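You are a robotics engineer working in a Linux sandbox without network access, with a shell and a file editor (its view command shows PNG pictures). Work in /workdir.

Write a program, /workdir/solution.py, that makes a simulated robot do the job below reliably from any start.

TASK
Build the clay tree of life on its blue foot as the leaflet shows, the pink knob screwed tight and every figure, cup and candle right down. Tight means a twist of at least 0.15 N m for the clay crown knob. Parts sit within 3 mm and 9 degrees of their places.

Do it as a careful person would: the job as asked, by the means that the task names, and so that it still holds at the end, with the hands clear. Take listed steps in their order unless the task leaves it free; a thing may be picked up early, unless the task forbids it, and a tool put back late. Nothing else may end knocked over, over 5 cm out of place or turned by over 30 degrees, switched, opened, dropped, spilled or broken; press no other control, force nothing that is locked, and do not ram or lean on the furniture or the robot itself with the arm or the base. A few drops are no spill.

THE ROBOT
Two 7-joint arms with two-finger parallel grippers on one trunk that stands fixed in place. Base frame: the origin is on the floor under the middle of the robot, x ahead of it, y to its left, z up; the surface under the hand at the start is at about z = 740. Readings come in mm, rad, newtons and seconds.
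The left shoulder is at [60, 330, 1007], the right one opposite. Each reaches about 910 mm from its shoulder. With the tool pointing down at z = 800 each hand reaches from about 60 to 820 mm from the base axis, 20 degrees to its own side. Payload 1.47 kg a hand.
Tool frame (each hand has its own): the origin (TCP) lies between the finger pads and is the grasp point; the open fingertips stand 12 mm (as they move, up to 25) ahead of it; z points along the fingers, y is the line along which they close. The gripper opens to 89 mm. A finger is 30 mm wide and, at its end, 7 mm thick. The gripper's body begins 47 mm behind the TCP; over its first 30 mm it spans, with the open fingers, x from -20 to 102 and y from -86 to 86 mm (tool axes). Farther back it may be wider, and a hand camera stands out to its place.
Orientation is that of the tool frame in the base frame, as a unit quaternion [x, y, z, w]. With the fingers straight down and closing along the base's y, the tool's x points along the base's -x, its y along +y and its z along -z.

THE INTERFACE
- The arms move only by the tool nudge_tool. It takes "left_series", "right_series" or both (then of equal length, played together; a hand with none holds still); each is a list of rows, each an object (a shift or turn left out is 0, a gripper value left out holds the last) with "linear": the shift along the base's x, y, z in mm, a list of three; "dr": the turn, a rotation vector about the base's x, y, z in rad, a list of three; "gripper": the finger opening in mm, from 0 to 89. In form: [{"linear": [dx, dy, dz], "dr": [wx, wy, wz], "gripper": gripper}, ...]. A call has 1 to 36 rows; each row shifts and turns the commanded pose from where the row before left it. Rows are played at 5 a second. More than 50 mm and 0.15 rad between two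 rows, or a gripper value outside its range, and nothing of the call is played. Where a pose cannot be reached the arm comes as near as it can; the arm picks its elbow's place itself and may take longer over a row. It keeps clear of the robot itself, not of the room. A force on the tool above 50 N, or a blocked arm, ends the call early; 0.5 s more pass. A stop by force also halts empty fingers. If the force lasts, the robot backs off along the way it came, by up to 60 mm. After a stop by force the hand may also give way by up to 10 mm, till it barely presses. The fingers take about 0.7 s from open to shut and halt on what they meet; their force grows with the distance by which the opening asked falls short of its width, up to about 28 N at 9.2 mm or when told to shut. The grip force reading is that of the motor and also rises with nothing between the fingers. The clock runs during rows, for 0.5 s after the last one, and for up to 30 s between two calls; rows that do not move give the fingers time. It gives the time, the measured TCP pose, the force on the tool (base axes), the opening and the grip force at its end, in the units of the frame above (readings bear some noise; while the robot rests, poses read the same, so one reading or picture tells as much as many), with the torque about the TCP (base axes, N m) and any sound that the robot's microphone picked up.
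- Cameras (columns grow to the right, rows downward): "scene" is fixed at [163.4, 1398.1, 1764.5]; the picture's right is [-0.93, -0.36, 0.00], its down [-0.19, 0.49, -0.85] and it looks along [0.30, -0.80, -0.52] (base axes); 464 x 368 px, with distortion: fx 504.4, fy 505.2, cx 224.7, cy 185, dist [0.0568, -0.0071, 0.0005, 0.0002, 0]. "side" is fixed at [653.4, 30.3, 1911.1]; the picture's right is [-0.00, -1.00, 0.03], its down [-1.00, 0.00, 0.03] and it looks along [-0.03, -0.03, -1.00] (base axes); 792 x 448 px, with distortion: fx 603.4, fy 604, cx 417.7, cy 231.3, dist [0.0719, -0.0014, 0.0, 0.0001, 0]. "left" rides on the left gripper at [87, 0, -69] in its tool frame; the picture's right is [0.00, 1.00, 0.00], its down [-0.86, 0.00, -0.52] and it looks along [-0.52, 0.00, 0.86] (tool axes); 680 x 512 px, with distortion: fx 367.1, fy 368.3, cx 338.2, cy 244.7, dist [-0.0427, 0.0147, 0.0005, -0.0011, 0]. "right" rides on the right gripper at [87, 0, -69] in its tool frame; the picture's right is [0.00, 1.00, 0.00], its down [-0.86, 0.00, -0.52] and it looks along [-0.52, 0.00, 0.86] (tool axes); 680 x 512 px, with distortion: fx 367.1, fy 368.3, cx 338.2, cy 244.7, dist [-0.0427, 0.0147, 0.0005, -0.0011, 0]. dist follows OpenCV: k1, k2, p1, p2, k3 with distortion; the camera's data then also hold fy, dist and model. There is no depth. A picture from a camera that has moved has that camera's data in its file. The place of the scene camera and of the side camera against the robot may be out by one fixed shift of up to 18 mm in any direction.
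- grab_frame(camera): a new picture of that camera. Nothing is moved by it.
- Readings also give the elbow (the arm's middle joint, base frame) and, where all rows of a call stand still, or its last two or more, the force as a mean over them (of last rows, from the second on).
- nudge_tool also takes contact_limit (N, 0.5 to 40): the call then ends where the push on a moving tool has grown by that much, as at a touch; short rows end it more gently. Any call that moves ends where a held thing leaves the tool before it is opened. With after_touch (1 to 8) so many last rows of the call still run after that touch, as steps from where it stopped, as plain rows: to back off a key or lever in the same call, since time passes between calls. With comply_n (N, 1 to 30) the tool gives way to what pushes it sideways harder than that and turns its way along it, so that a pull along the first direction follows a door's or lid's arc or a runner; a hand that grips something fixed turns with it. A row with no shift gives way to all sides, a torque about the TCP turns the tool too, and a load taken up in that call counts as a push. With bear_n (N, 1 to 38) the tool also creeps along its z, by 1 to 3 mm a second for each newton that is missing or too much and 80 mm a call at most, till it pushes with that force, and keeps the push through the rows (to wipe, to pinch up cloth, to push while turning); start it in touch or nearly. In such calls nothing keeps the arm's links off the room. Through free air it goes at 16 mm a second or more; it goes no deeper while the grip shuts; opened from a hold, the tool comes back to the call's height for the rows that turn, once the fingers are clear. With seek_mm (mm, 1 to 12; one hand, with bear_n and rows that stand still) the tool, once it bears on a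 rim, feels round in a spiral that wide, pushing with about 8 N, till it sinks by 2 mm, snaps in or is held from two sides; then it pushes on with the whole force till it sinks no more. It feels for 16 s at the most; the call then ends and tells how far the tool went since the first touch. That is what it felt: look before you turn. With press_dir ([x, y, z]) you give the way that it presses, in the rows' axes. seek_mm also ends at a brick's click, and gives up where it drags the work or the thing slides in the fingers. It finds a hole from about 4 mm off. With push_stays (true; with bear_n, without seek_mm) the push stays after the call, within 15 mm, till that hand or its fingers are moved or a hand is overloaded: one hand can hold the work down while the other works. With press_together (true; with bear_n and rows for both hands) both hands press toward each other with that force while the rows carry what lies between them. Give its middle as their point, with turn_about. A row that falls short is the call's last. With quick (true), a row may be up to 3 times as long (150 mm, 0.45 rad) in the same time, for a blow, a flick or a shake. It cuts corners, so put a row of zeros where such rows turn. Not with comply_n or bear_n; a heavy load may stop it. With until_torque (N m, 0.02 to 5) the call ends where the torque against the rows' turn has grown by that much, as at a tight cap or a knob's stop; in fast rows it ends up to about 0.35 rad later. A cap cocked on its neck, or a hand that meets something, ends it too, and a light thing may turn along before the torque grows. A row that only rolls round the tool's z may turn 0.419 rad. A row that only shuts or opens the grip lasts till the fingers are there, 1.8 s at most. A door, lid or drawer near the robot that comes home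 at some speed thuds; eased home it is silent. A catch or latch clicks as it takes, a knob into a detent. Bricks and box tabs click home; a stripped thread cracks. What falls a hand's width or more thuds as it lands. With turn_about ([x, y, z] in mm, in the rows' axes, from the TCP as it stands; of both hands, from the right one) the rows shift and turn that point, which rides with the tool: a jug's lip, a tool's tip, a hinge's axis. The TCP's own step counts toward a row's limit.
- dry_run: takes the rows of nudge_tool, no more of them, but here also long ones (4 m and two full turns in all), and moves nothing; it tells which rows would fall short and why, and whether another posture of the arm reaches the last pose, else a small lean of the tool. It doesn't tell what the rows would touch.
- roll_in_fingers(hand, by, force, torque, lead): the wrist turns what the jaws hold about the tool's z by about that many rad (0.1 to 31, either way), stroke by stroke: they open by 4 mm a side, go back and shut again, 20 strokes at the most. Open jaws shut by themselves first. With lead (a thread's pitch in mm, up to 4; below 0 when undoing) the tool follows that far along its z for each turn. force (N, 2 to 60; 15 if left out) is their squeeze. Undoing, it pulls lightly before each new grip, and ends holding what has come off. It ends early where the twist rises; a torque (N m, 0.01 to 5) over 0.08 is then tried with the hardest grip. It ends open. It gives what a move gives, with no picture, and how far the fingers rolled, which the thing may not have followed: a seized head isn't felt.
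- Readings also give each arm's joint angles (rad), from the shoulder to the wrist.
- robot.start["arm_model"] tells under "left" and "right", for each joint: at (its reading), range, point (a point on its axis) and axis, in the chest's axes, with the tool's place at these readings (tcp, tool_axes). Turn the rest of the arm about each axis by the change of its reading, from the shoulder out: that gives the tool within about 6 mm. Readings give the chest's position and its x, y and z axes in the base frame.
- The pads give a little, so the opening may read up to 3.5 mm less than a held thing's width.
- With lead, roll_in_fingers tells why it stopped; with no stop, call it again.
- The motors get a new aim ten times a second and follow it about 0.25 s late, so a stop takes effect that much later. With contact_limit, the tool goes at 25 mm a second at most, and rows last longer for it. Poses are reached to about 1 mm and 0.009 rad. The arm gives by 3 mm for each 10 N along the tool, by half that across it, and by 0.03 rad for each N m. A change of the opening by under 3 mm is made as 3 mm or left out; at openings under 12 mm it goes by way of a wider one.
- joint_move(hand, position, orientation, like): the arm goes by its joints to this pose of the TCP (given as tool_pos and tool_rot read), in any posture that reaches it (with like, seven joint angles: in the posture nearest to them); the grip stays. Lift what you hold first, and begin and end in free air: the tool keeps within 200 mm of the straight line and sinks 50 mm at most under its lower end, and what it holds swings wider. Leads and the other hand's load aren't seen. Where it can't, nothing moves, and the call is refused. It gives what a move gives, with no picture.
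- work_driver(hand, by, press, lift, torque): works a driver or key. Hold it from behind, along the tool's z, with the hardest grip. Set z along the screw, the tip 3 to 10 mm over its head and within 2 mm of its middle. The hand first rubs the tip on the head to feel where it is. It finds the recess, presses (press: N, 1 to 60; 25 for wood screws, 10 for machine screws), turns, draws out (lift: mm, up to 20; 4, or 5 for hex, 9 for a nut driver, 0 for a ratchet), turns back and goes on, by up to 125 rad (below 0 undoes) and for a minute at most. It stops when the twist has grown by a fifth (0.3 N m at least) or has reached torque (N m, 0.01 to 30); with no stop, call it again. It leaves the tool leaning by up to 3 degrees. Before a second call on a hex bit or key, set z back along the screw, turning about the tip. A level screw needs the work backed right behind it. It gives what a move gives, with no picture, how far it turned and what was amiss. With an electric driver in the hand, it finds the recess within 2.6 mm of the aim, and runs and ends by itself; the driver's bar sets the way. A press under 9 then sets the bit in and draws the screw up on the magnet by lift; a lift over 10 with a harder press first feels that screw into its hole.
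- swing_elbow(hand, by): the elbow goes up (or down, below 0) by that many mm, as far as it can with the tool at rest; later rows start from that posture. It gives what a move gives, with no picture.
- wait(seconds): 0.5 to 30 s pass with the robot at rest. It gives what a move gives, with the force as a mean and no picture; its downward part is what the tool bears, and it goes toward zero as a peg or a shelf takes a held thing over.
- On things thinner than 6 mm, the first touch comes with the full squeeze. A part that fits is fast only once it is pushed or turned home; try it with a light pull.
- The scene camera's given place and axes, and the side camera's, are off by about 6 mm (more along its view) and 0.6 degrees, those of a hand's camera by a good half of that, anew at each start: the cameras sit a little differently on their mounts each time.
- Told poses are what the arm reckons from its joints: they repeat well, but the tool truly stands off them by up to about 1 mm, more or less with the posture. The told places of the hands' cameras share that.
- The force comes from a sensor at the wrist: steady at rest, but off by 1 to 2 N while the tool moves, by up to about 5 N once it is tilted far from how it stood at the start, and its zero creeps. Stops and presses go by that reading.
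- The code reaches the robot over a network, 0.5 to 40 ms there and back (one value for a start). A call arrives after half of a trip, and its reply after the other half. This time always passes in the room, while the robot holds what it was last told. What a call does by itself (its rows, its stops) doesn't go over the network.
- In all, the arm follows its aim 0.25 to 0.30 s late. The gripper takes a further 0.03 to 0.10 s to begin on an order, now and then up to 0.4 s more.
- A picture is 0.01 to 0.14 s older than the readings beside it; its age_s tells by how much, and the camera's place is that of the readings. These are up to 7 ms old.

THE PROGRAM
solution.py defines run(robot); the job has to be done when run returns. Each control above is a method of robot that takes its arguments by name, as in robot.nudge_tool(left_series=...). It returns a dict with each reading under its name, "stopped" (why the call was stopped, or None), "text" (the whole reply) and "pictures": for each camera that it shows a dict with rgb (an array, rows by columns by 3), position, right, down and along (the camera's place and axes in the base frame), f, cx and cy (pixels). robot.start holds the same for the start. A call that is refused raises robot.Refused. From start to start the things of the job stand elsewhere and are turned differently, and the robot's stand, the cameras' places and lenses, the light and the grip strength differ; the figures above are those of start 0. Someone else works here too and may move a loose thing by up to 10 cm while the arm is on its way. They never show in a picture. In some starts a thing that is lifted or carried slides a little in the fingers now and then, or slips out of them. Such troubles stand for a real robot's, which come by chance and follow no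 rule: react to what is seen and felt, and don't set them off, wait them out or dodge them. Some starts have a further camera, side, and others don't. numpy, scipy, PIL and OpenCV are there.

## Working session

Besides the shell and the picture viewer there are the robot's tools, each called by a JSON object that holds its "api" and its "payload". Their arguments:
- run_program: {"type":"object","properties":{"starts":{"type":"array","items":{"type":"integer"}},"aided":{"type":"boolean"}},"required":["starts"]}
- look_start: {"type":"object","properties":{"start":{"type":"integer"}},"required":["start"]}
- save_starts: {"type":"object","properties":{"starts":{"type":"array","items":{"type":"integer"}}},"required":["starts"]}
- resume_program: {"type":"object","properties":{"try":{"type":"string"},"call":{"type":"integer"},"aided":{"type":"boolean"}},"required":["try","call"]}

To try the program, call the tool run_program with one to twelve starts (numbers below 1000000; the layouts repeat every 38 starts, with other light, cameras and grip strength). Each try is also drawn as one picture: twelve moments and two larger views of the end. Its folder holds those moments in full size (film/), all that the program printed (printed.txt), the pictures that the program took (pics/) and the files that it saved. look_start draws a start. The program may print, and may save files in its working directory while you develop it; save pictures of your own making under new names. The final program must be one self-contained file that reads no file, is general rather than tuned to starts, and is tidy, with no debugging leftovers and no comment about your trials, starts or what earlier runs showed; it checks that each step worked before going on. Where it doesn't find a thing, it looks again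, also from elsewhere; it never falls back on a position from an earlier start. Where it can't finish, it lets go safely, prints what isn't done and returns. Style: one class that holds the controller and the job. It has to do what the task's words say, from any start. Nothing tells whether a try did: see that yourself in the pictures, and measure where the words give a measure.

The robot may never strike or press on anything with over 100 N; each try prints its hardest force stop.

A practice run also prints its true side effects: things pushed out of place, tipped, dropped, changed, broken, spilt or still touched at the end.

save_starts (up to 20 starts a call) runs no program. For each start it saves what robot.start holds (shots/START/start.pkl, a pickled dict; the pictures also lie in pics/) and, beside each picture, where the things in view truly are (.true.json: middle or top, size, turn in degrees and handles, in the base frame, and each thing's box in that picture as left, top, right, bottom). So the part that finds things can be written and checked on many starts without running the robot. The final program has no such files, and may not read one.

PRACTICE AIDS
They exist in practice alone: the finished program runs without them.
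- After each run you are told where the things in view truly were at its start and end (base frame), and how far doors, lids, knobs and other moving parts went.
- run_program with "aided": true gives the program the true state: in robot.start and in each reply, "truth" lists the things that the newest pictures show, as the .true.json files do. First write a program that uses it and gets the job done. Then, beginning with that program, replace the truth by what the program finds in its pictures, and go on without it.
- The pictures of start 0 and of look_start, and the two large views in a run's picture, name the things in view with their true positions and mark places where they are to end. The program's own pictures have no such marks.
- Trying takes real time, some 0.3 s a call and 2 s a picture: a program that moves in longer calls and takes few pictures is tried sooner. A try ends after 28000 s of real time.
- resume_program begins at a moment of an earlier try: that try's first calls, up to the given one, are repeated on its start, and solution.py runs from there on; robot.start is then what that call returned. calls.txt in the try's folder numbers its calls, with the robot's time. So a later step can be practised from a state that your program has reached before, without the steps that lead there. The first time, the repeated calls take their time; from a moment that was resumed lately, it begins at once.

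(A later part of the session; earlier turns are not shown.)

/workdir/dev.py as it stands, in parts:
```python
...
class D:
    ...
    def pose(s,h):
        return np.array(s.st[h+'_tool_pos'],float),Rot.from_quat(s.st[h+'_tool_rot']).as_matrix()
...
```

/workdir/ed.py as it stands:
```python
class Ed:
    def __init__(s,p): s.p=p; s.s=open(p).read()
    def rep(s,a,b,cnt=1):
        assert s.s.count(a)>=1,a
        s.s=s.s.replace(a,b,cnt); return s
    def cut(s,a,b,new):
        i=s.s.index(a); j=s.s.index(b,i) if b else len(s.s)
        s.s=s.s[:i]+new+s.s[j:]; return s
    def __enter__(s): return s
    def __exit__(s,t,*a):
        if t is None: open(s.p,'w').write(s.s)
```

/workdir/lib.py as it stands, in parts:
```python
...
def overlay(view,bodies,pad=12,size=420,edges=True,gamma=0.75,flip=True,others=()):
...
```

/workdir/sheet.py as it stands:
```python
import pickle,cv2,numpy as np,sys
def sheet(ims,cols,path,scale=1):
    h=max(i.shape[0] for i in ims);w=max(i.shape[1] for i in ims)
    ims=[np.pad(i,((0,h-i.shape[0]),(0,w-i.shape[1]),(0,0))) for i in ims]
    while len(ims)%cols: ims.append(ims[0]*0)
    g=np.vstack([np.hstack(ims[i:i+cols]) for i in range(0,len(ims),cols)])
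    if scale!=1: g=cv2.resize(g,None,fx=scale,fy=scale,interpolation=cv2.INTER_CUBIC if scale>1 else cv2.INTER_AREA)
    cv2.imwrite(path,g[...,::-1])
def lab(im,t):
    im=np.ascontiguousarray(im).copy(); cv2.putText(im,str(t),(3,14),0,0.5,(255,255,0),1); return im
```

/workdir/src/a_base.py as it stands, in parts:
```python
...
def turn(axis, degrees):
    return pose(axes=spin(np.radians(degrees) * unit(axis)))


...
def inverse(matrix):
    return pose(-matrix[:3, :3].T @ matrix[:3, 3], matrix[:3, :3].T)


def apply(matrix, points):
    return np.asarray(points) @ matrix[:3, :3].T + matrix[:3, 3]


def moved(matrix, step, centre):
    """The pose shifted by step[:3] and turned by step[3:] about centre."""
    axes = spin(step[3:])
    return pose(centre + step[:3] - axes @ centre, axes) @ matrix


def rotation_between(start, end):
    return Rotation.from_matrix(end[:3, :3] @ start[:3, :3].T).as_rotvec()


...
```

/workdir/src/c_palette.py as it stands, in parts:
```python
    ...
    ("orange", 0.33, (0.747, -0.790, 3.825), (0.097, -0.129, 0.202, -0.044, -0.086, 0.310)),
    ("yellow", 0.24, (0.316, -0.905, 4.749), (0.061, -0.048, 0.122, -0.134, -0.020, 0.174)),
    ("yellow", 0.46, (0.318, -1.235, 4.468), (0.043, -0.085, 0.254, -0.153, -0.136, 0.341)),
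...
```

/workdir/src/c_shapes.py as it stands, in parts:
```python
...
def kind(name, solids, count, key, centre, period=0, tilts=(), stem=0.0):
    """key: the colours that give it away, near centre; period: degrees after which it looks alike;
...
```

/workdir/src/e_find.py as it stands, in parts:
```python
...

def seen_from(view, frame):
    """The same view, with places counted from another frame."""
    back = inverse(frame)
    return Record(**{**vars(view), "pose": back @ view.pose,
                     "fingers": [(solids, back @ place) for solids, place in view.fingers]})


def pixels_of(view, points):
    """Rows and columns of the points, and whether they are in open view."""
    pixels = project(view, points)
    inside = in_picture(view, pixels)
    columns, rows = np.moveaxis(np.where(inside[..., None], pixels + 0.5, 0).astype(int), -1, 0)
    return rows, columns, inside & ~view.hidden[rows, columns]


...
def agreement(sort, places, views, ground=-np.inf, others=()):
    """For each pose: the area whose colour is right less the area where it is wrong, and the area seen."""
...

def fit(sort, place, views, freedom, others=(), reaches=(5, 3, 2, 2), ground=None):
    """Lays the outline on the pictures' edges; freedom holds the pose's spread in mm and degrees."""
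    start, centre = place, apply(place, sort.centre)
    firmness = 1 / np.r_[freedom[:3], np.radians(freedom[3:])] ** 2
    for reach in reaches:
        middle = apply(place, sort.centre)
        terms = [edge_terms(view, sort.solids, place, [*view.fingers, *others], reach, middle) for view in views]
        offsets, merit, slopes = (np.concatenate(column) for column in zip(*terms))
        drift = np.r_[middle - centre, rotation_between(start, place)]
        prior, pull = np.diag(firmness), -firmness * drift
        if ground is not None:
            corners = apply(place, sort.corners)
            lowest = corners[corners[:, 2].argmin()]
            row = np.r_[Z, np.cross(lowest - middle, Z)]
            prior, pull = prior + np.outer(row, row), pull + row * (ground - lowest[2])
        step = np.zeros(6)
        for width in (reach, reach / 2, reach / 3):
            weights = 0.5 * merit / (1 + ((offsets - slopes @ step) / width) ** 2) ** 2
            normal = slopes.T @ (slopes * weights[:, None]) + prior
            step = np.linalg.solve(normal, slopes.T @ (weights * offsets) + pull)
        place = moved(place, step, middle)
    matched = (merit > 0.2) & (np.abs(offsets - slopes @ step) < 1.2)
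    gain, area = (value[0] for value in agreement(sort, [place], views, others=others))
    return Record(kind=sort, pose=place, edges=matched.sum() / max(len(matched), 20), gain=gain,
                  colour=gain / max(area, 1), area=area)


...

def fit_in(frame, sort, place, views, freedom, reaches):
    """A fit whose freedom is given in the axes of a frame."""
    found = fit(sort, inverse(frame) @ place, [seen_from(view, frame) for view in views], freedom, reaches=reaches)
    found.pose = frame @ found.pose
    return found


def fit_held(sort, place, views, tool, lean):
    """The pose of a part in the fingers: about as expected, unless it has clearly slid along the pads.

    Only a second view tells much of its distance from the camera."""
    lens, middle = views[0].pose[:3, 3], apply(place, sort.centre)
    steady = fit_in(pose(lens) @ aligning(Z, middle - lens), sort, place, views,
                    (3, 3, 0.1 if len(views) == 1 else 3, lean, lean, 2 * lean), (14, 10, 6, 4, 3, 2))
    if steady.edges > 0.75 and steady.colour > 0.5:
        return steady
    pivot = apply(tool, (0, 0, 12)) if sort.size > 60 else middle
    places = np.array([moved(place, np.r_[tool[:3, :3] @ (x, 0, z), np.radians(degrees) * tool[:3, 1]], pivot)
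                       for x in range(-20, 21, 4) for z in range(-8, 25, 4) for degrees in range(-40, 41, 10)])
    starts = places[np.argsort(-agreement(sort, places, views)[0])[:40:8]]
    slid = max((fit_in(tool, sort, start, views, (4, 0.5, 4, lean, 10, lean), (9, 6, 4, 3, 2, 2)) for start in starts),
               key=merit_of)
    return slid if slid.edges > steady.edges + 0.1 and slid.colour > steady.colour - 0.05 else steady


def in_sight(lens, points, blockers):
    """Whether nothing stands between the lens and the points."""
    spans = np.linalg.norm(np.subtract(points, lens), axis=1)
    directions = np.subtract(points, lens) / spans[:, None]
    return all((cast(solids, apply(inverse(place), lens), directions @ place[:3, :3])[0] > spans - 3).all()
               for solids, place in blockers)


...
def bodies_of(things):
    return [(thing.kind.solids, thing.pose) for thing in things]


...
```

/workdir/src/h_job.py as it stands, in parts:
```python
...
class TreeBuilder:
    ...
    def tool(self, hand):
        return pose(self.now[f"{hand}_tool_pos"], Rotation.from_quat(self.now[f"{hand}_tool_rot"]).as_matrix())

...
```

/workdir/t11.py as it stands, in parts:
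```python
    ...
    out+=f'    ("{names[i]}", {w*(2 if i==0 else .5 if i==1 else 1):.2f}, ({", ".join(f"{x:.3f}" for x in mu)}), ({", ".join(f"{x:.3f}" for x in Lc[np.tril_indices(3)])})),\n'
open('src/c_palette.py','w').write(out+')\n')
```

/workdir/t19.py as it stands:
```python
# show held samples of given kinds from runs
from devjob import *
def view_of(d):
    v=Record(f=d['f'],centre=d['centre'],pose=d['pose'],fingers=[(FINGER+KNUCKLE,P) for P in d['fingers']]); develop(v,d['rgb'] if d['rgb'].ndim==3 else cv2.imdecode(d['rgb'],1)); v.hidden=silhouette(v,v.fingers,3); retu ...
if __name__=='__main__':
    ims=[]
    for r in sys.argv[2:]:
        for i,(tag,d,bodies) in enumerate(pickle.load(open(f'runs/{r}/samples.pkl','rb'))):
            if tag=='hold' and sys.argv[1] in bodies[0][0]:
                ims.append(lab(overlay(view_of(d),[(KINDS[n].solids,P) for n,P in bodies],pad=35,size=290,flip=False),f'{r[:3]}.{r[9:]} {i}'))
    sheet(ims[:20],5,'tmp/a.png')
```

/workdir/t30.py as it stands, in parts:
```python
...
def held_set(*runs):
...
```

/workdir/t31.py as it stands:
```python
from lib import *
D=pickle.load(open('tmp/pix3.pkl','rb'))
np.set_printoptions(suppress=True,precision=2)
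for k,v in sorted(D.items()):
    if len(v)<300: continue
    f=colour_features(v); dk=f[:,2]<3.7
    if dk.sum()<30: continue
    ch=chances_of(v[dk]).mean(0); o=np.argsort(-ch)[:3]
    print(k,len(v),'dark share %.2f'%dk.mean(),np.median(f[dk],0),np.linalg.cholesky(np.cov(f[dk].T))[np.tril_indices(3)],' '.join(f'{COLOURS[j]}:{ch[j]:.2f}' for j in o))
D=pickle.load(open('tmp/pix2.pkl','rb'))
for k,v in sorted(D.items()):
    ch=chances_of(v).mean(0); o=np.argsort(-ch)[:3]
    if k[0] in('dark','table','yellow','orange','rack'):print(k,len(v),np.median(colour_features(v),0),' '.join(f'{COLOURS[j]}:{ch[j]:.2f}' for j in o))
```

```bash
cd /workdir; python3 - <<'E'
from ed import Ed
with Ed('src/c_palette.py') as e:
    e.rep('''    ("yellow", 0.24,''','''    ("orange", 0.12, (0.740, -0.540, 3.380), (0.110, -0.080, 0.220, -0.030, -0.160, 0.220)),
    ("yellow", 0.15, (0.390, -0.910, 3.470), (0.060, -0.010, 0.180, -0.020, -0.150, 0.210)),
    ("yellow", 0.24,''')
with Ed('src/e_find.py') as e:
    e.cut('def seen_from','def pixels_of','')
    e.cut('def fit(sort','    for reach in reaches:\n        middle','''def leeway(sizes, frame=np.eye(4)):
    """The covariance of a pose, from its spread in mm and degrees along a frame's axes."""
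    moves = np.kron(np.eye(2), frame[:3, :3]) * np.r_[sizes[:3], np.radians(sizes[3:])]
    return moves @ moves.T


def fit(sort, place, views, freedom, others=(), reaches=(5, 3, 2, 2), ground=None):
    """Lays the outline on the pictures' edges; freedom is the pose's covariance, or its spread in the base's axes."""
    start, centre = place, apply(place, sort.centre)
    firmness = np.linalg.inv(freedom if np.ndim(freedom) == 2 else leeway(freedom))
''')
    e.rep('prior, pull = np.diag(firmness), -firmness * drift','prior, pull = firmness, -firmness @ drift')
    e.cut('def fit_in','def in_sight','''def fit_held(sort, place, views, tool, lean):
    """The pose of a part in the fingers: about as expected, unless it has clearly slid along the pads.

    Only a second view tells much of its distance from the camera."""
    middle = apply(place, sort.centre)
    x, _, z = tool[:3, :3].T @ (middle - views[0].pose[:3, 3])
    sight, yaw = tool @ turn(Y, np.degrees(np.arctan2(x, z))), leeway((0, 0, 0, 0, 0, 3), place)
    freedom = leeway((2, 1, 0.1 if len(views) == 1 else 2, lean / 3, lean, lean / 3), sight) + yaw
    steady = fit(sort, place, views, freedom, reaches=(12, 9, 6, 4, 3, 2))
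    if steady.edges > 0.7:
        return steady
    pivot = apply(tool, (0, 0, 12)) if sort.size > 60 else middle
    places = np.array([moved(place, np.r_[tool[:3, :3] @ (x, 0, z), np.radians(degrees) * tool[:3, 1]], pivot)
                       for x in range(-20, 21, 4) for z in range(-8, 25, 4) for degrees in range(-40, 41, 10)])
    starts = places[np.argsort(-agreement(sort, places, views)[0])[:40:8]]
    freedom = leeway((4, 0.5, 4, lean / 3, 10, lean / 3), tool) + yaw
    slid = max((fit(sort, start, views, freedom, reaches=(9, 6, 4, 3, 2, 2)) for start in starts), key=merit_of)
    clear = slid.edges > max(0.6, steady.edges + 0.25) and slid.colour > steady.colour - 0.05
    return slid if clear else steady


''')
E
python3 t31.py | head -7
cat > t32.py <<'E'
from t30 import *
H=held_set('023'); R={}; ims=[]
for h in H:
    v=view_of(h.s); P=h.tool@h.E; f=fit_held(h.kind,P,[v],h.tool,.8 if h.up else 4)
    ends=[(0,0,-h.kind.stem),h.kind.centre]; Q=inverse(h.tool)@f.pose; ch=np.linalg.norm(apply(Q,ends)-apply(h.E,ends),axis=1).max()
    R.setdefault((h.kind.name,h.up),[]).append((ch,f.edges))
    if ch>3 or f.edges<.45:
        print(h.name,h.kind.name,h.up,f'ch {ch:.1f} e{f.edges:.2f} c{f.colour:.2f}',apply(Q,h.kind.centre)-apply(h.E,h.kind.centre),np.degrees(rotation_between(h.E,Q)))
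        ims.append(lab(overlay(v,bodies_of([f]),pad=40,size=250,flip=False),f'{h.name} {ch:.1f} e{f.edges:.2f}'))
for k,v in sorted(R.items()):
    v=np.array(v); print(k,len(v),'change',np.percentile(v[:,0],[50,90,100]),'edges',np.percentile(v[:,1]*100,[0,10,50]))
sheet(ims[:24],6,'tmp/a.png')
E
time python3 t32.py
```

```text
('blue', 'held cup') 3624 dark share 0.40 [0.   0.35 2.86] [ 0.15 -0.07  0.18 -0.19  0.17  0.26] blue:0.92 dark:0.06 teal:0.01
('dark', 'held finger') 40500 dark share 0.90 [ 0.17 -0.17  3.34] [ 0.09 -0.    0.11 -0.03  0.    0.3 ] dark:0.88 blue:0.05 teal:0.04
('orange', 'held marigold') 48764 dark share 0.52 [ 0.76 -0.52  3.38] [ 0.16 -0.12  0.27 -0.03 -0.16  0.22] orange:0.68 dark:0.13 red:0.12
('pink', 'held knob') 21406 dark share 0.18 [0.96 0.17 3.38] [0.23 0.13 0.11 0.01 0.03 0.27] pink:0.86 red:0.10 orange:0.03
('red', 'held short candle') 23247 dark share 0.54 [ 1.11 -0.26  3.43] [ 0.15  0.01  0.13  0.07 -0.1   0.25] red:0.91 orange:0.04 pink:0.04
('white', 'held cup') 31549 dark share 0.24 [ 0.19 -0.27  3.38] [ 0.07  0.03  0.1  -0.06 -0.04  0.32] dark:0.90 blue:0.03 teal:0.02
('yellow', 'held long candle') 24693 dark share 0.25 [ 0.39 -0.91  3.47] [ 0.07 -0.01  0.2  -0.02 -0.15  0.21] yellow:0.73 dark:0.26 orange:0.01
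50.20 bird False ch 3.3 e0.68 c0.53 [-1.1 -2.  -1. ] [-3.3 -4.3 -0.1]
50.21 bird False ch 3.1 e0.60 c0.39 [-1.4 -2.1 -1.3] [-3.4 -3.2 -0. ]
50.36 cup True ch 0.4 e0.39 c-0.21 [-0.2 -0.2 -0.2] [-0.  -0.1  0.1]
50.42 sun False ch 3.1 e0.81 c0.75 [ 0.1  0.2 -0. ] [-0.5 -4.  -0. ]
52.21 bird True ch 0.6 e0.41 c-0.01 [0.4 0.2 0.4] [ 0.2 -0.  -0.6]
52.51 long candle False ch 3.6 e0.69 c0.73 [-0.3  0.2 -0.2] [-0.1 -3.4  0.1]
52.54 long candle False ch 3.4 e0.43 c0.61 [0.1 0.2 0.1] [-0.8 -3.4 -0.5]
58.31 cup True ch 1.2 e0.44 c-0.27 [-0.8 -0.4 -0.8] [-0.  -0.3 -0.1]
58.46 long candle True ch 3.5 e0.79 c0.77 [-2.4 -0.2 -2. ] [-0.1 -0.5 -0.2]
58.47 long candle True ch 3.3 e0.70 c0.59 [-2.1 -0.7 -1.8] [-0.1 -0.6 -0.2]
58.49 long candle True ch 3.5 e0.80 c0.65 [-2.2 -0.3 -1.9] [ 0.  -0.8  0. ]
58.50 long candle True ch 3.1 e0.79 c0.61 [-2.  -0.  -1.7] [ 0.  -0.6 -0.1]
76.5 marigold True ch 1.4 e0.45 c-0.02 [-0.9 -0.3 -0.9] [-0.2 -0.3  1.1]
76.10 sun False ch 3.7 e0.89 c0.76 [ 0.5 -0.2  0.6] [-0.4  0.7  4.1]
76.16 bird True ch 0.8 e0.39 c0.42 [-0.6  0.  -0.6] [0.  0.3 1.7]
76.20 bird False ch 3.2 e0.65 c0.35 [0.4 1.9 0.4] [-2.  -4.7 -2.2]
76.22 bird True ch 0.3 e0.40 c0.05 [ 0.2 -0.2  0.2] [-0.6 -0.1  1.6]
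76.23 bird True ch 0.7 e0.38 c-0.03 [ 0.3 -0.4  0.4] [-0.6  0.1  1.6]
84.21 bird False ch 3.9 e0.18 c0.06 [-0.3 -1.7 -0.3] [ 0.1 -6.2  2.5]
84.22 bird False ch 24.1 e0.69 c0.64 [-6.9 -1.1  3.1] [ -7.1 -30.9  -5.4]
84.36 knob True ch 0.5 e0.36 c0.47 [-0.1  0.5 -0.1] [-0.  -0.1  0.1]
84.37 knob True ch 0.3 e0.44 c0.48 [-0.   0.3 -0. ] [-0.  -0.1  0.1]
85.35 cup True ch 1.2 e0.37 c-0.37 [-0.8 -0.3 -0.8] [-0.  -0.2  0. ]
85.39 cup False ch 2.7 e0.38 c-0.40 [-0.8  0.8 -0.8] [ 0.3  7.8 -0.3]
85.45 short candle True ch 1.6 e0.43 c0.15 [-1.  -0.1 -1.1] [ 0.  -0.1 -0. ]
('bird', np.False_) 33 change [ 2.1  3.2 24.1] edges [18.4 55.4 64.4]
('bird', np.True_) 12 change [0.6 0.8 1.1] edges [38.1 39.2 46.6]
('cup', False) 8 change [0.4 1.5 2.7] edges [38.1 43.  52.7]
('cup', np.True_) 34 change [0.6 1.2 1.6] edges [37.  45.6 70.4]
('knob', np.False_) 1 change [0.4 0.4 0.4] edges [78.3 78.3 78.3]
('knob', np.True_) 17 change [0.4 0.9 1.5] edges [35.7 46.  73.3]
('long candle', False) 5 change [2.1 3.5 3.6] edges [43.4 52.2 69. ]
('long candle', np.True_) 23 change [1.4 3.2 3.5] edges [45.5 50.3 69.6]
('marigold', False) 13 change [0.9 1.2 1.7] edges [58.3 62.6 82.2]
('marigold', np.True_) 41 change [0.5 1.1 1.4] edges [45.  57.5 74.6]
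('narrow bough', np.True_) 14 change [0.5 0.8 0.9] edges [59.1 61.6 66.7]
('short bead', np.True_) 12 change [0.8 1.1 1.1] edges [55.6 56.9 73.6]
('short candle', np.True_) 20 change [1.8 2.3 2.9] edges [43.3 53.  73.5]
('sun', False) 17 change [0.6 2.9 3.7] edges [51.2 54.9 80.8]
('tall bead', np.True_) 12 change [0.7 1.1 1.4] edges [65.1 66.6 73.2]
('wide bough', np.True_) 12 change [0.8 1.2 1.2] edges [57.5 61.  71.6]
real	0m32.663s
user	0m48.104s
sys	0m0.179s
```

View /workdir/tmp/a.png

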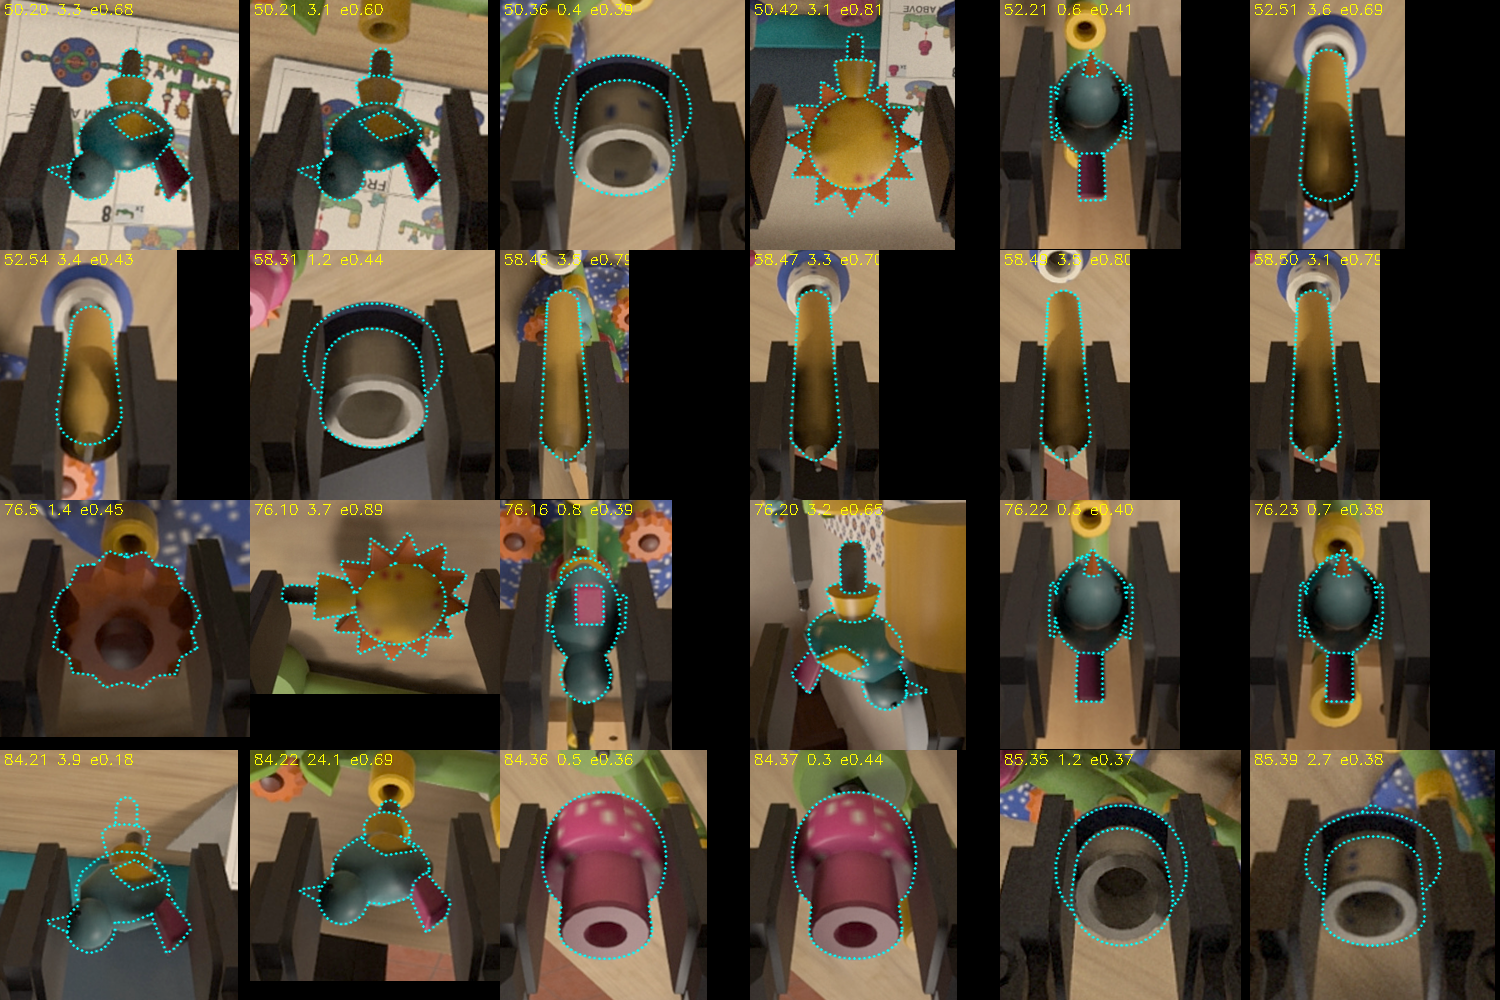

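```bash
cd /workdir; for r in 58 85; do grep -A200 "== .*upper left candle" runs/023_start$r/log.txt | grep -v "^==\|choose\|shut" | cut -c1-200 | head -32; done
```

```text
 examine d [ 0.3  0.4 -0. ] rot0 e0.79 c0.79 n2
 plan right w14 pick 0/10 o26 place -1/8 c0.1 
   [797] joint_move 
  hold n1 d [-0.5 -0.4 -0.4] r [ 0.5 -4.9 -0.6] e0.67 c0.80 False
  hold n1 d [-1.  -0.4 -1. ] r [-0.4  3.4  0.5] e0.78 c0.77 False
  hold n1 d [0. 0. 0.] r [0. 0. 0.] e0.78 c0.77 False
  lower left -0.2 off [-0.3 -0.7] 8:[-0.4 -0.6 -0.1] 1:[ 0.  -0.3  1. ] -0:[-1.  -1.2  3.1]
 seated upper left candle d [0.1 0.3 0.6] rot0.1 e0.91 c0.75 a395 
 examine d [-0.4 -0.9  0. ] rot0 e0.85 c0.80 n2
 plan right w14 pick 0/9 o26 place -0/10 c0.0 
  hold n1 d [-1.3 -0.2 -1.3] r [ 0.6 -0.9 -0.4] e0.87 c0.82 True
  hold n1 d [-0.1 -0.  -0.1] r [ 0.   0.2 -0.1] e0.93 c0.82 True
  lower left -0.2 off [-0.1 -0.6] 6:[-1.  -0.3 -0.3] -0:[-1.1 -2.   3.5]
 seated upper right candle d [-0.1 -0.2 -0.2] rot0.1 e0.93 c0.78 a394 
 examine d [-0.8 -1.1  0. ] rot0 e0.87 c0.86 n2
 plan right w14 pick 10/10 o26 place 10/10 c0.1 
  hold n1 d [ 0.3 -0.4  0.3] r [ 0.6 -1.6 -0.4] e0.58 c0.71 True
  track wide bough d [-0.6 -1.  -0. ] r [-0.  -0.  -0.9] e0.05 c-0.44 a986
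  track lower left cup d [ 2.6 -0.5 -0. ] r [-0.  -0.  -0.9] e0.96 c0.66 a975
  hold n1 d [-0.6  0.  -0.5] r [-0.6  1.6  0.3] e0.64 c0.66 True
  track wide bough d [ 0.2  0.1 -0. ] r [ 0.  -0.  -0.1] e0.17 c-0.26 a1025
  lower left -1.2 off [-0.  -0.5] -1:[0.3 0.2 1.1] -1:[-0.1 -0.9  3.6]
 seated lower left candle d [0.1 0.  0.7] rot0.2 e0.80 c0.64 a468 
 examine d [-0.4 -1.9 -0. ] rot0 e0.85 c0.84 n2
 plan right w14 pick 0/10 o26 place -0/10 c0.0 
PRINT lower right candle: the long candle has moved
 examine d [0.6 3.  0. ] rot0 e0.80 c0.81 n2
 plan right w14 pick 0/10 o26 place -0/10 c0.0 
  hold n1 d [-2.4 -0.2 -2. ] r [-0.2 -0.5  0. ] e0.77 c0.74 False
  track foot d [3.5 2.4 0. ] r [-0.  -0.   0.1] e0.81 c0.15 a7552
  track wide bough d [ 2.7  1.3 -0. ] r [ 0.1 -0.  -0.8] e0.61 c-0.66 a1062
  track lower right cup d [ 1.   1.1 -0.2] r [ 0.1 -0.  -0.9] e0.96 c0.63 a972
 examine d [0.4 0.6 0. ] rot0 e0.76 c0.77 n2
 plan right w14 pick 30/10 o26 place 30/10 c0.9 
  hold n1 d [-1.2 -0.  -1.2] r [ 0.4 -0.1 -0. ] e0.68 c0.33 True
  hold n1 d [ 0.  -0.1  0. ] r [ 0.1 -0.2 -0.1] e0.47 c0.23 True
  lower left -1.2 off [0.3 0.1] -1:[-0.1 -0.4  0.9] -1:[-0.3 -0.6  2.8]
 seated upper left candle d [-0.   0.3 -0. ] rot0.1 e0.98 c0.78 a192 
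 examine d [-0.1 -0.6  0. ] rot0 e0.82 c0.82 n2
 plan right w14 pick 10/10 o26 place 10/9 c0.4 
  hold n1 d [-1.1 -0.3 -1. ] r [ 0.7 -0.6 -0.4] e0.76 c0.71 True
  track upper right cup d [-0.3  1.8 -0. ] r [-0.  -0.   0.4] e0.95 c0.60 a975
  hold n1 d [-0.1  0.3 -0.1] r [-0.1  0.2  0. ] e0.84 c0.71 True
  lower left -1.0 off [ 0.  -0.3] -1:[-0.2 -0.7  1.8] -1:[-1.1 -2.   4.6]
 seated upper right candle d [-0.3 -0.2 -0.3] rot0.1 e0.92 c0.73 a349 
 examine d [ 0.2 -0.3  0. ] rot0 e0.89 c0.80 n2
 plan right w14 pick 10/10 o26 place 10/10 c0.1 
  hold n1 d [-0.8  0.3 -0.7] r [ 0.2 -0.4 -0.1] e0.66 c0.34 True
  hold n1 d [ 0.2 -0.5  0.1] r [-0.2 -0.4  0.1] e0.52 c0.25 True
  lower left 0.9 off [ 0.3 -0.2] 1:[-0.6 -0.1  1.8] 1:[-1.1 -0.6  3.5]
 seated lower left candle d [-0.2  0.3  1.1] rot0.1 e0.85 c0.66 a470 
 examine d [ 0.2 -1.  -0. ] rot0 e0.87 c0.84 n2
 plan right w14 pick 40/10 o26 place 40/10 c1.5 
  hold n1 d [0.2 0.  0.2] r [ 0.8 -0.5  0.5] e0.55 c0.30 True
  track foot d [ 0.4 -1.6  0. ] r [-0.  -0.   0.3] e0.75 c0.50 a4898
  track wide bough d [ 0.4 -1.6  0. ] r [-0.   0.   0.1] e0.91 c0.01 a353
  hold n1 d [0.3 1.6 0.3] r [ 1.3 -0.5  0.9] e0.75 c0.25 True
  lower left -1.3 off [0.1 0. ] -1:[-0.3 -0.5  2.8]
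 seated lower right candle d [-0.1 -0.3  0.5] rot0.2 e0.86 c0.47 a212 
 seated far left marigold d [-0.1 -0.6  0.8] rot1.2 e0.86 c0.57 a491 
 seated far right marigold d [-0.9 -0.2  1.1] rot0.5 e0.62 c0.16 a659 
 seated near left marigold d [1.3 0.2 0.6] rot3.0 e0.78 c0.52 a452 
 seated near right marigold d [ 0.1  0.1 -0. ] rot1.4 e0.88 c0.63 a361 
 seated right bird d [-0.1 -0.7 -0.3] rot1.4 e0.81 c0.62 a529 
```

```bash
cd /workdir; python3 - <<'E'
from ed import Ed
with Ed('src/e_find.py') as e:
    e.cut('    places = np.array([moved(place, np.r_[tool[:3, :3] @ (x, 0, z)','    freedom = leeway((4, 0.5','''    starts = []
    for degrees in range(-60, 61, 10):
        places = [moved(place, np.r_[tool[:3, :3] @ (x, 0, z), np.radians(degrees) * tool[:3, 1]], pivot)
                  for x in range(-20, 21, 4) for z in range(-8, 25, 4)]
        gain = agreement(sort, places, views)[0]
        starts.append((gain.max(), places[gain.argmax()]))
    starts = [start for _, start in sorted(starts, key=lambda each: -each[0])[:6]]
''')
E
cat > t33.py <<'E'
from t30 import *
H=[h for h in held_set('023') if h.name in('84.21','84.22')]+held_set('021','022'); ims=[];n=0
for h in H:
    v=view_of(h.s); P=h.tool@h.E; f=fit_held(h.kind,P,[v],h.tool,.8 if h.up else 4); n+=1
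    ends=[(0,0,-h.kind.stem),h.kind.centre]; Q=inverse(h.tool)@f.pose; ch=np.linalg.norm(apply(Q,ends)-apply(h.E,ends),axis=1).max()
    if ch>4 or f.edges<.4:
        print(h.name,h.kind.name,h.up,f'ch {ch:.1f} e{f.edges:.2f} c{f.colour:.2f}',apply(Q,h.kind.centre)-apply(h.E,h.kind.centre),np.degrees(rotation_between(h.E,Q)))
        ims.append(lab(overlay(v,bodies_of([f]),pad=40,size=250,flip=False),f'{h.name} {ch:.1f} e{f.edges:.2f}'))
print(n); sheet(ims[:18],6,'tmp/a.png')
E
time python3 t33.py
```

```text
84.21 bird False ch 3.9 e0.18 c0.06 [-0.3 -1.7 -0.3] [ 0.1 -6.2  2.5]
84.22 bird False ch 24.8 e0.67 c0.63 [-7.7 -1.1  3.9] [ -7.2 -30.4  -5.5]
0.13 short bead False ch 4.2 e0.43 c0.57 [-1.4  0.2 -1.2] [  1.3 -18.6   0.3]
0.14 short bead False ch 4.2 e0.51 c0.80 [-1.3 -0.  -1.1] [  2.  -19.1  -0. ]
2.16 bird False ch 4.4 e0.76 c0.54 [ 0.9 -3.4  0.9] [-4.9 -4.3  1.5]
2.23 tall bead True ch 0.5 e0.21 c0.08 [ 0.3 -0.3  0.3] [ 0.2 -0.  -0.3]
2.24 tall bead False ch 2.1 e0.21 c0.11 [ 0.5 -1.   0.5] [ 0.  -6.5  0.9]
2.25 tall bead False ch 18.6 e0.88 c0.89 [-6.3 -0.3 14.8] [ 1.5 32.2 -1.1]
68
real	0m15.279s
user	0m15.551s
sys	0m0.259s
```

View /workdir/tmp/a.png

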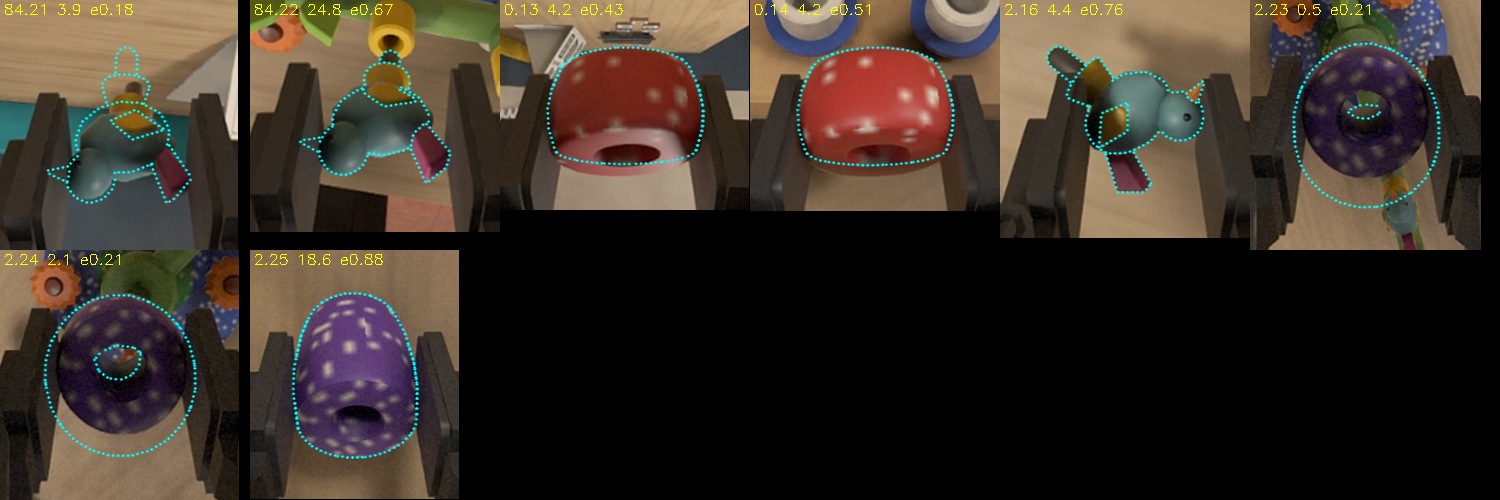

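```bash
cd /workdir; grep -n "hold\|shut\|choose" runs/021_start2/log.txt | tail -12; grep -n "hold\|shut\|choose" runs/021_start0/log.txt | sed -n 1,40p | cut -c1-150
```

```text
114:  hold n1 d [-0.2  1.4 -0.2] r [-3.9  1.3 -2.7] e0.16 c0.48 False
117: choose left [ 374.2 -405.5  759. ] tilt 2
125: choose left [ 374.2 -405.5  759. ] tilt 2
129: choose left [ 374.2 -405.5  759. ] tilt 2
137: choose left [ 374.2 -405.5  759. ] tilt 2
141: choose left [ 374.2 -405.5  759. ] tilt 2
149: choose left [ 374.2 -405.5  759. ] tilt 2
153: choose left [ 374.2 -405.5  759. ] tilt 2
161: choose left [ 374.2 -405.5  759. ] tilt 2
165: choose left [ 374.2 -405.5  759. ] tilt 2
173: choose left [ 374.2 -405.5  759. ] tilt 2
181: choose left [ 374.2 -405.5  759. ] tilt 2
8: choose right [541.3 -92.3 752.8] tilt 0
13:  shut to 31.6 F [0.3 0.  0.5]
14:  hold n1 d [-0.3 -0.2 -0.3] r [-0.8  0.2 -0.6] e0.90 c0.59 True
15:  hold n1 d [0.1 0.2 0.1] r [ 0.1 -0.   0.1] e0.85 c0.52 True
19: choose right [770.1  72.  752.8] tilt 0
22:  shut to 31.3 F [0.9 0.  4.2]
23:  hold n1 d [ 0.2 -0.1  0.2] r [ 0.  -0.7 -0.4] e0.72 c0.53 True
24:  hold n1 d [ 0.2 -0.1  0.2] r [-0.5 -1.6 -0.2] e0.80 c0.56 True
28: choose left [594.8 344.8 752.8] tilt 0
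32:  shut to 31.3 F [-0.1  0.   0.6]
33:  hold n1 d [-0.6 -0.6 -0.6] r [ 2.  -3.1  0.4] e0.39 c-0.52 False
34:  hold n1 d [-0.2  0.1 -0.2] r [-0.5  0.1  0. ] e0.33 c-0.54 False
35:  hold n2 d [ 1.2  0.1 -1.4] r [ 0.1  3.1 -0.1] e0.44 c-0.43 False
40: choose left [457.9 158.5 748.4] tilt 60
43:  shut to 31.6 F [0.3 0.  0.9]
44:  hold n1 d [-0.3 -0.2 -0.3] r [1.2 0.1 0.9] e0.70 c0.61 True
45:  hold n1 d [0.2 0.  0.3] r [-0.6  0.8 -0.2] e0.74 c0.64 True
49: choose left [ 469.2 -371.1  739.8] tilt 0
53:  shut to 41.1 F [ 0.1  0.2 -0.1]
54:  hold n1 d [-0.4 -0.3 -0.5] r [ 0.2 11.1  2.5] e0.50 c0.52 True
56:  hold n1 d [-1.3 -0.  -1.4] r [-0.6  1.7  0.5] e0.64 c0.42 True
59: choose left [ 469.6 -371.2  743.4] tilt 0
62:  shut to 40.0 F [ 0.   0.3 -0.1]
63:  hold n1 d [-0.9 -0.3 -0.9] r [-0.5  3.4  0.7] e0.37 c-0.11 False
65:  hold n1 d [0.2 0.3 0.2] r [-5.7  7.6  0.5] e0.65 c0.44 True
68: choose left [ 467.3 -371.7  743. ] tilt 0
71:  shut to 39.6 F [0.4 0.3 0. ]
80: choose right [ 631.6 -289.3  760.9] tilt 91
85:  shut to 40.5 F [ 0.2 -0.7  0.8]
87:  hold n1 d [-2.3  0.4 -2.1] r [  3.1 -26.1  -1.5] e0.60 c0.30 False
89:  hold n1 d [ 0.9 -0.2  0.9] r [2.5 6.1 2.5] e0.51 c0.74 True
92: choose right [ 630.9 -293.6  762.6] tilt 79
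96:  shut to 41.7 F [ 0.2 -1.4  1.8]
97:  hold n1 d [-0.8 -1.1 -0.9] r [-4.1 -2.   3.2] e0.45 c0.25 False
```

```bash
cd /workdir; cat > t34.py <<'E'
from t30 import *
import lib
H=[h for h in held_set('023') if h.name in('84.21',)]+[h for h in held_set('021') if h.name in('0.13','0.14','2.23','2.24','0.9','0.10','0.11','0.12')]; ims=[]
f0=lib.fit
for h in H:
    v=view_of(h.s); P=h.tool@h.E; L=[]
    def spy(*a,**k):
        f=f0(*a,**k); L.append((a[1],f)); return f
    lib.fit=spy; f=fit_held(h.kind,P,[v],h.tool,.8 if h.up else 4); print(h.name,h.kind.name,h.up)
    for S,f in L:
        Q=inverse(h.tool)@f.pose; S=inverse(h.tool)@S
        print('   start',apply(S,h.kind.centre)-apply(h.E,h.kind.centre),round(np.degrees(rotation_between(h.E,S))[1]),f'e{f.edges:.2f} c{f.colour:.2f} g{f.gain:.0f}',apply(Q,h.kind.centre)-apply(h.E,h.kind.centre),np.degrees(rotation_between(h.E,Q)))
    f=max([f for _,f in L],key=merit_of); ims.append(lab(overlay(v,bodies_of([f]),pad=40,size=300,flip=False),f'{h.name} e{f.edges:.2f}'))
sheet(ims[:18],5,'tmp/a.png')
E
python3 t34.py
```

```text
84.21 bird False
   start [0. 0. 0.] 0 e0.18 c0.06 g44 [-0.3 -1.7 -0.3] [ 0.1 -6.2  2.5]
   start [-16.   0.  12.] -30 e0.38 c0.43 g318 [-14.6  -0.7  11.5] [ -3.9 -26.4  -2.7]
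   start [-20.   0.  12.] -50 e0.24 c0.43 g277 [-19.2  -0.3  14.2] [ -1.7 -49.2  -1.1]
   start [-20.  -0.  16.] -40 e0.37 c0.44 g334 [-17.4  -0.4  14.4] [ -3.3 -25.3  -1.7]
   start [-20.   0.  12.] -60 e0.26 c0.43 g276 [-19.3  -0.3  14.4] [ -1.2 -49.8  -0.5]
   start [-20.  -0.  16.] -20 e0.37 c0.43 g323 [-17.3  -0.4  14.3] [ -3.  -24.1  -2.3]
   start [-16.  -0.  12.] -10 e0.37 c0.47 g349 [-15.7  -0.6  12.4] [ -3.5 -24.8  -3.3]
0.9 short bead True
   start [ 0.  0. -0.] 0 e0.67 c0.72 g796 [-0.5 -0.4 -0.6] [-0.8 -0.2  1. ]
   start [-8. -0.  8.] -10 e0.79 c0.68 g751 [ 0.4 -0.4 -1.5] [-0.7 -7.5  1. ]
   start [-8.  0.  8.] 0 e0.77 c0.67 g744 [ 0.4 -0.3 -1.3] [ 0.2  0.3 -0.2]
   start [-8.  0.  8.] -20 e0.78 c0.66 g736 [ 0.5 -0.4 -1.5] [-0.5 -7.8  0.7]
   start [-8. -0.  8.] 10 e0.72 c0.67 g735 [ 0.4 -0.4 -1.3] [-0.2  0.4  0.2]
   start [-8. -0.  8.] -50 e0.71 c0.56 g698 [-0.3 -0.3 -0.8] [ -0.2 -38.7   0.8]
   start [-8.  0.  8.] -30 e0.72 c0.61 g723 [-0.1 -0.4 -1.1] [  0.1 -21.4  -0.1]
0.10 short bead False
   start [-0.  0. -0.] 0 e0.72 c0.67 g748 [-1.9 -0.2 -2. ] [-0.5 -0.8  0.8]
0.11 short bead True
   start [-0. -0.  0.] 0 e0.56 c0.36 g397 [-0.8 -0.  -0.9] [-0.6 -0.2  0.7]
   start [-16.  -0.  12.] 0 e0.51 c0.44 g481 [-1.3 -0.1 -0.6] [-0.1 -6.4  0.2]
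   start [-12.   0.   8.] -10 e0.56 c0.42 g456 [-1.5 -0.  -0.4] [-0.2 -1.5  0.3]
   start [-12.  -0.   8.] 20 e0.52 c0.26 g333 [-2.   0.   0.1] [ 0.  20.7 -0. ]
   start [-16.  -0.  12.] 10 e0.52 c0.44 g484 [-1.3 -0.1 -0.6] [ 0.  -5.6  0. ]
   start [-12.   0.   8.] -20 e0.55 c0.44 g486 [-1.3 -0.1 -0.6] [-0.1 -6.5  0.2]
   start [-8. -0.  4.] 30 e0.55 c0.24 g308 [-1.9  0.  -0. ] [ 0.3 22.2 -0.2]
0.12 short bead True
   start [-0. -0. -0.] 0 e0.76 c0.71 g780 [-0.9  0.1 -1. ] [-0.8 -0.3  0.9]
0.13 short bead False
   start [0. 0. 0.] 0 e0.43 c0.57 g525 [-1.4  0.2 -1.2] [  1.3 -18.6   0.3]
   start [-16.  -0.  16.] 40 e0.49 c0.68 g826 [-7.   0.2  7.7] [-0.7 29.8 -1.4]
   start [-16.   0.  16.] 50 e0.30 c0.64 g811 [-10.4   0.5  13.8] [-0.2 27.1 -0.2]
   start [-16.   0.  20.] 30 e0.31 c0.64 g829 [-10.9   0.6  15. ] [ 0.5 25.9  0.5]
   start [-20.  -0.  20.] -60 e0.17 c0.58 g779 [-19.6   0.1  20.7] [  1.  -41.3   0.3]
   start [-20.   0.  20.] -50 e0.35 c0.63 g802 [-11.    0.3   8.4] [  2.  -37.8   0.1]
   start [-20.  -0.  20.] 60 e0.24 c0.63 g880 [-16.5   0.3  17.3] [-0.2 47.1 -0.8]
0.14 short bead False
   start [0. 0. 0.] 0 e0.51 c0.80 g734 [-1.3 -0.  -1.1] [  2.  -19.1  -0. ]
   start [-16.   0.  20.] 30 e0.39 c0.86 g1106 [-10.6   0.2  14.1] [-0.7 28.4 -2.9]
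   start [-20.   0.  24.] 40 e0.27 c0.80 g1064 [-15.5   0.3  19.3] [-1.  34.9 -2.7]
   start [-16.   0.  16.] -40 e0.49 c0.83 g922 [-6.3  0.7  4.8] [  2.1 -24.6  -0.6]
   start [-16.   0.  20.] 50 e0.15 c0.80 g922 [-11.3   0.8  16.8] [ 1.3 19.8  1.2]
   start [-20.   0.  20.] -50 e0.20 c0.79 g1067 [-19.7  -0.1  20.9] [  1.4 -43.    0.2]
   start [-20.  -0.  20.] -60 e0.15 c0.73 g1031 [-21.5  -0.2  24.1] [  0.5 -56.8   0.1]
2.23 tall bead True
   start [-0. -0.  0.] 0 e0.21 c0.08 g103 [ 0.3 -0.3  0.3] [ 0.2 -0.  -0.3]
   start [-20.  -0.  24.] 0 e0.52 c0.30 g444 [-10.8  -0.4  16.7] [-0.1 -1.1  0.2]
   start [-20.   0.  24.] -10 e0.45 c0.56 g644 [-15.5  -0.2  17.7] [ 0.1 -8.4 -0.3]
   start [-20.  -0.  20.] -30 e0.41 c0.36 g484 [-14.2  -0.4  13.9] [  0.2 -28.6  -0.7]
   start [-20.  -0.  20.] -20 e0.43 c0.41 g455 [-9.8 -0.1 11.7] [  0.2 -14.8  -0.6]
   start [-20.   0.  24.] 10 e0.43 c0.38 g582 [-15.6  -0.1  22.2] [-0.5  7.4  0.7]
   start [-20.   0.  20.] -40 e0.49 c0.42 g579 [-16.3  -0.6  16.1] [  0.4 -31.9  -2.1]
2.24 tall bead False
   start [-0. -0.  0.] 0 e0.21 c0.11 g110 [ 0.5 -1.   0.5] [ 0.  -6.5  0.9]
   start [-20.  -0.  24.] 0 e0.52 c0.44 g499 [-11.   -0.   16.5] [-0.7 -1.1  0.2]
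   start [-20.  -0.  20.] -20 e0.39 c0.42 g488 [-10.5  -0.2  11.7] [  0.3 -16.1   0.9]
   start [-20.  -0.  20.] -30 e0.50 c0.33 g455 [-17.2  -0.3  17.1] [ -0.  -34.6   0.3]
   start [-20.  -0.  24.] -10 e0.41 c0.49 g564 [-15.8  -0.1  17.8] [ 0.1 -8.1 -0.6]
   start [-20.   0.  20.] -40 e0.56 c0.30 g420 [-17.   -0.3  16.9] [ -0.1 -34.3  -0. ]
   start [-20.  -0.  24.] -50 e0.57 c0.34 g520 [-17.3  -0.3  17.2] [  0.1 -34.8   0.2]
```

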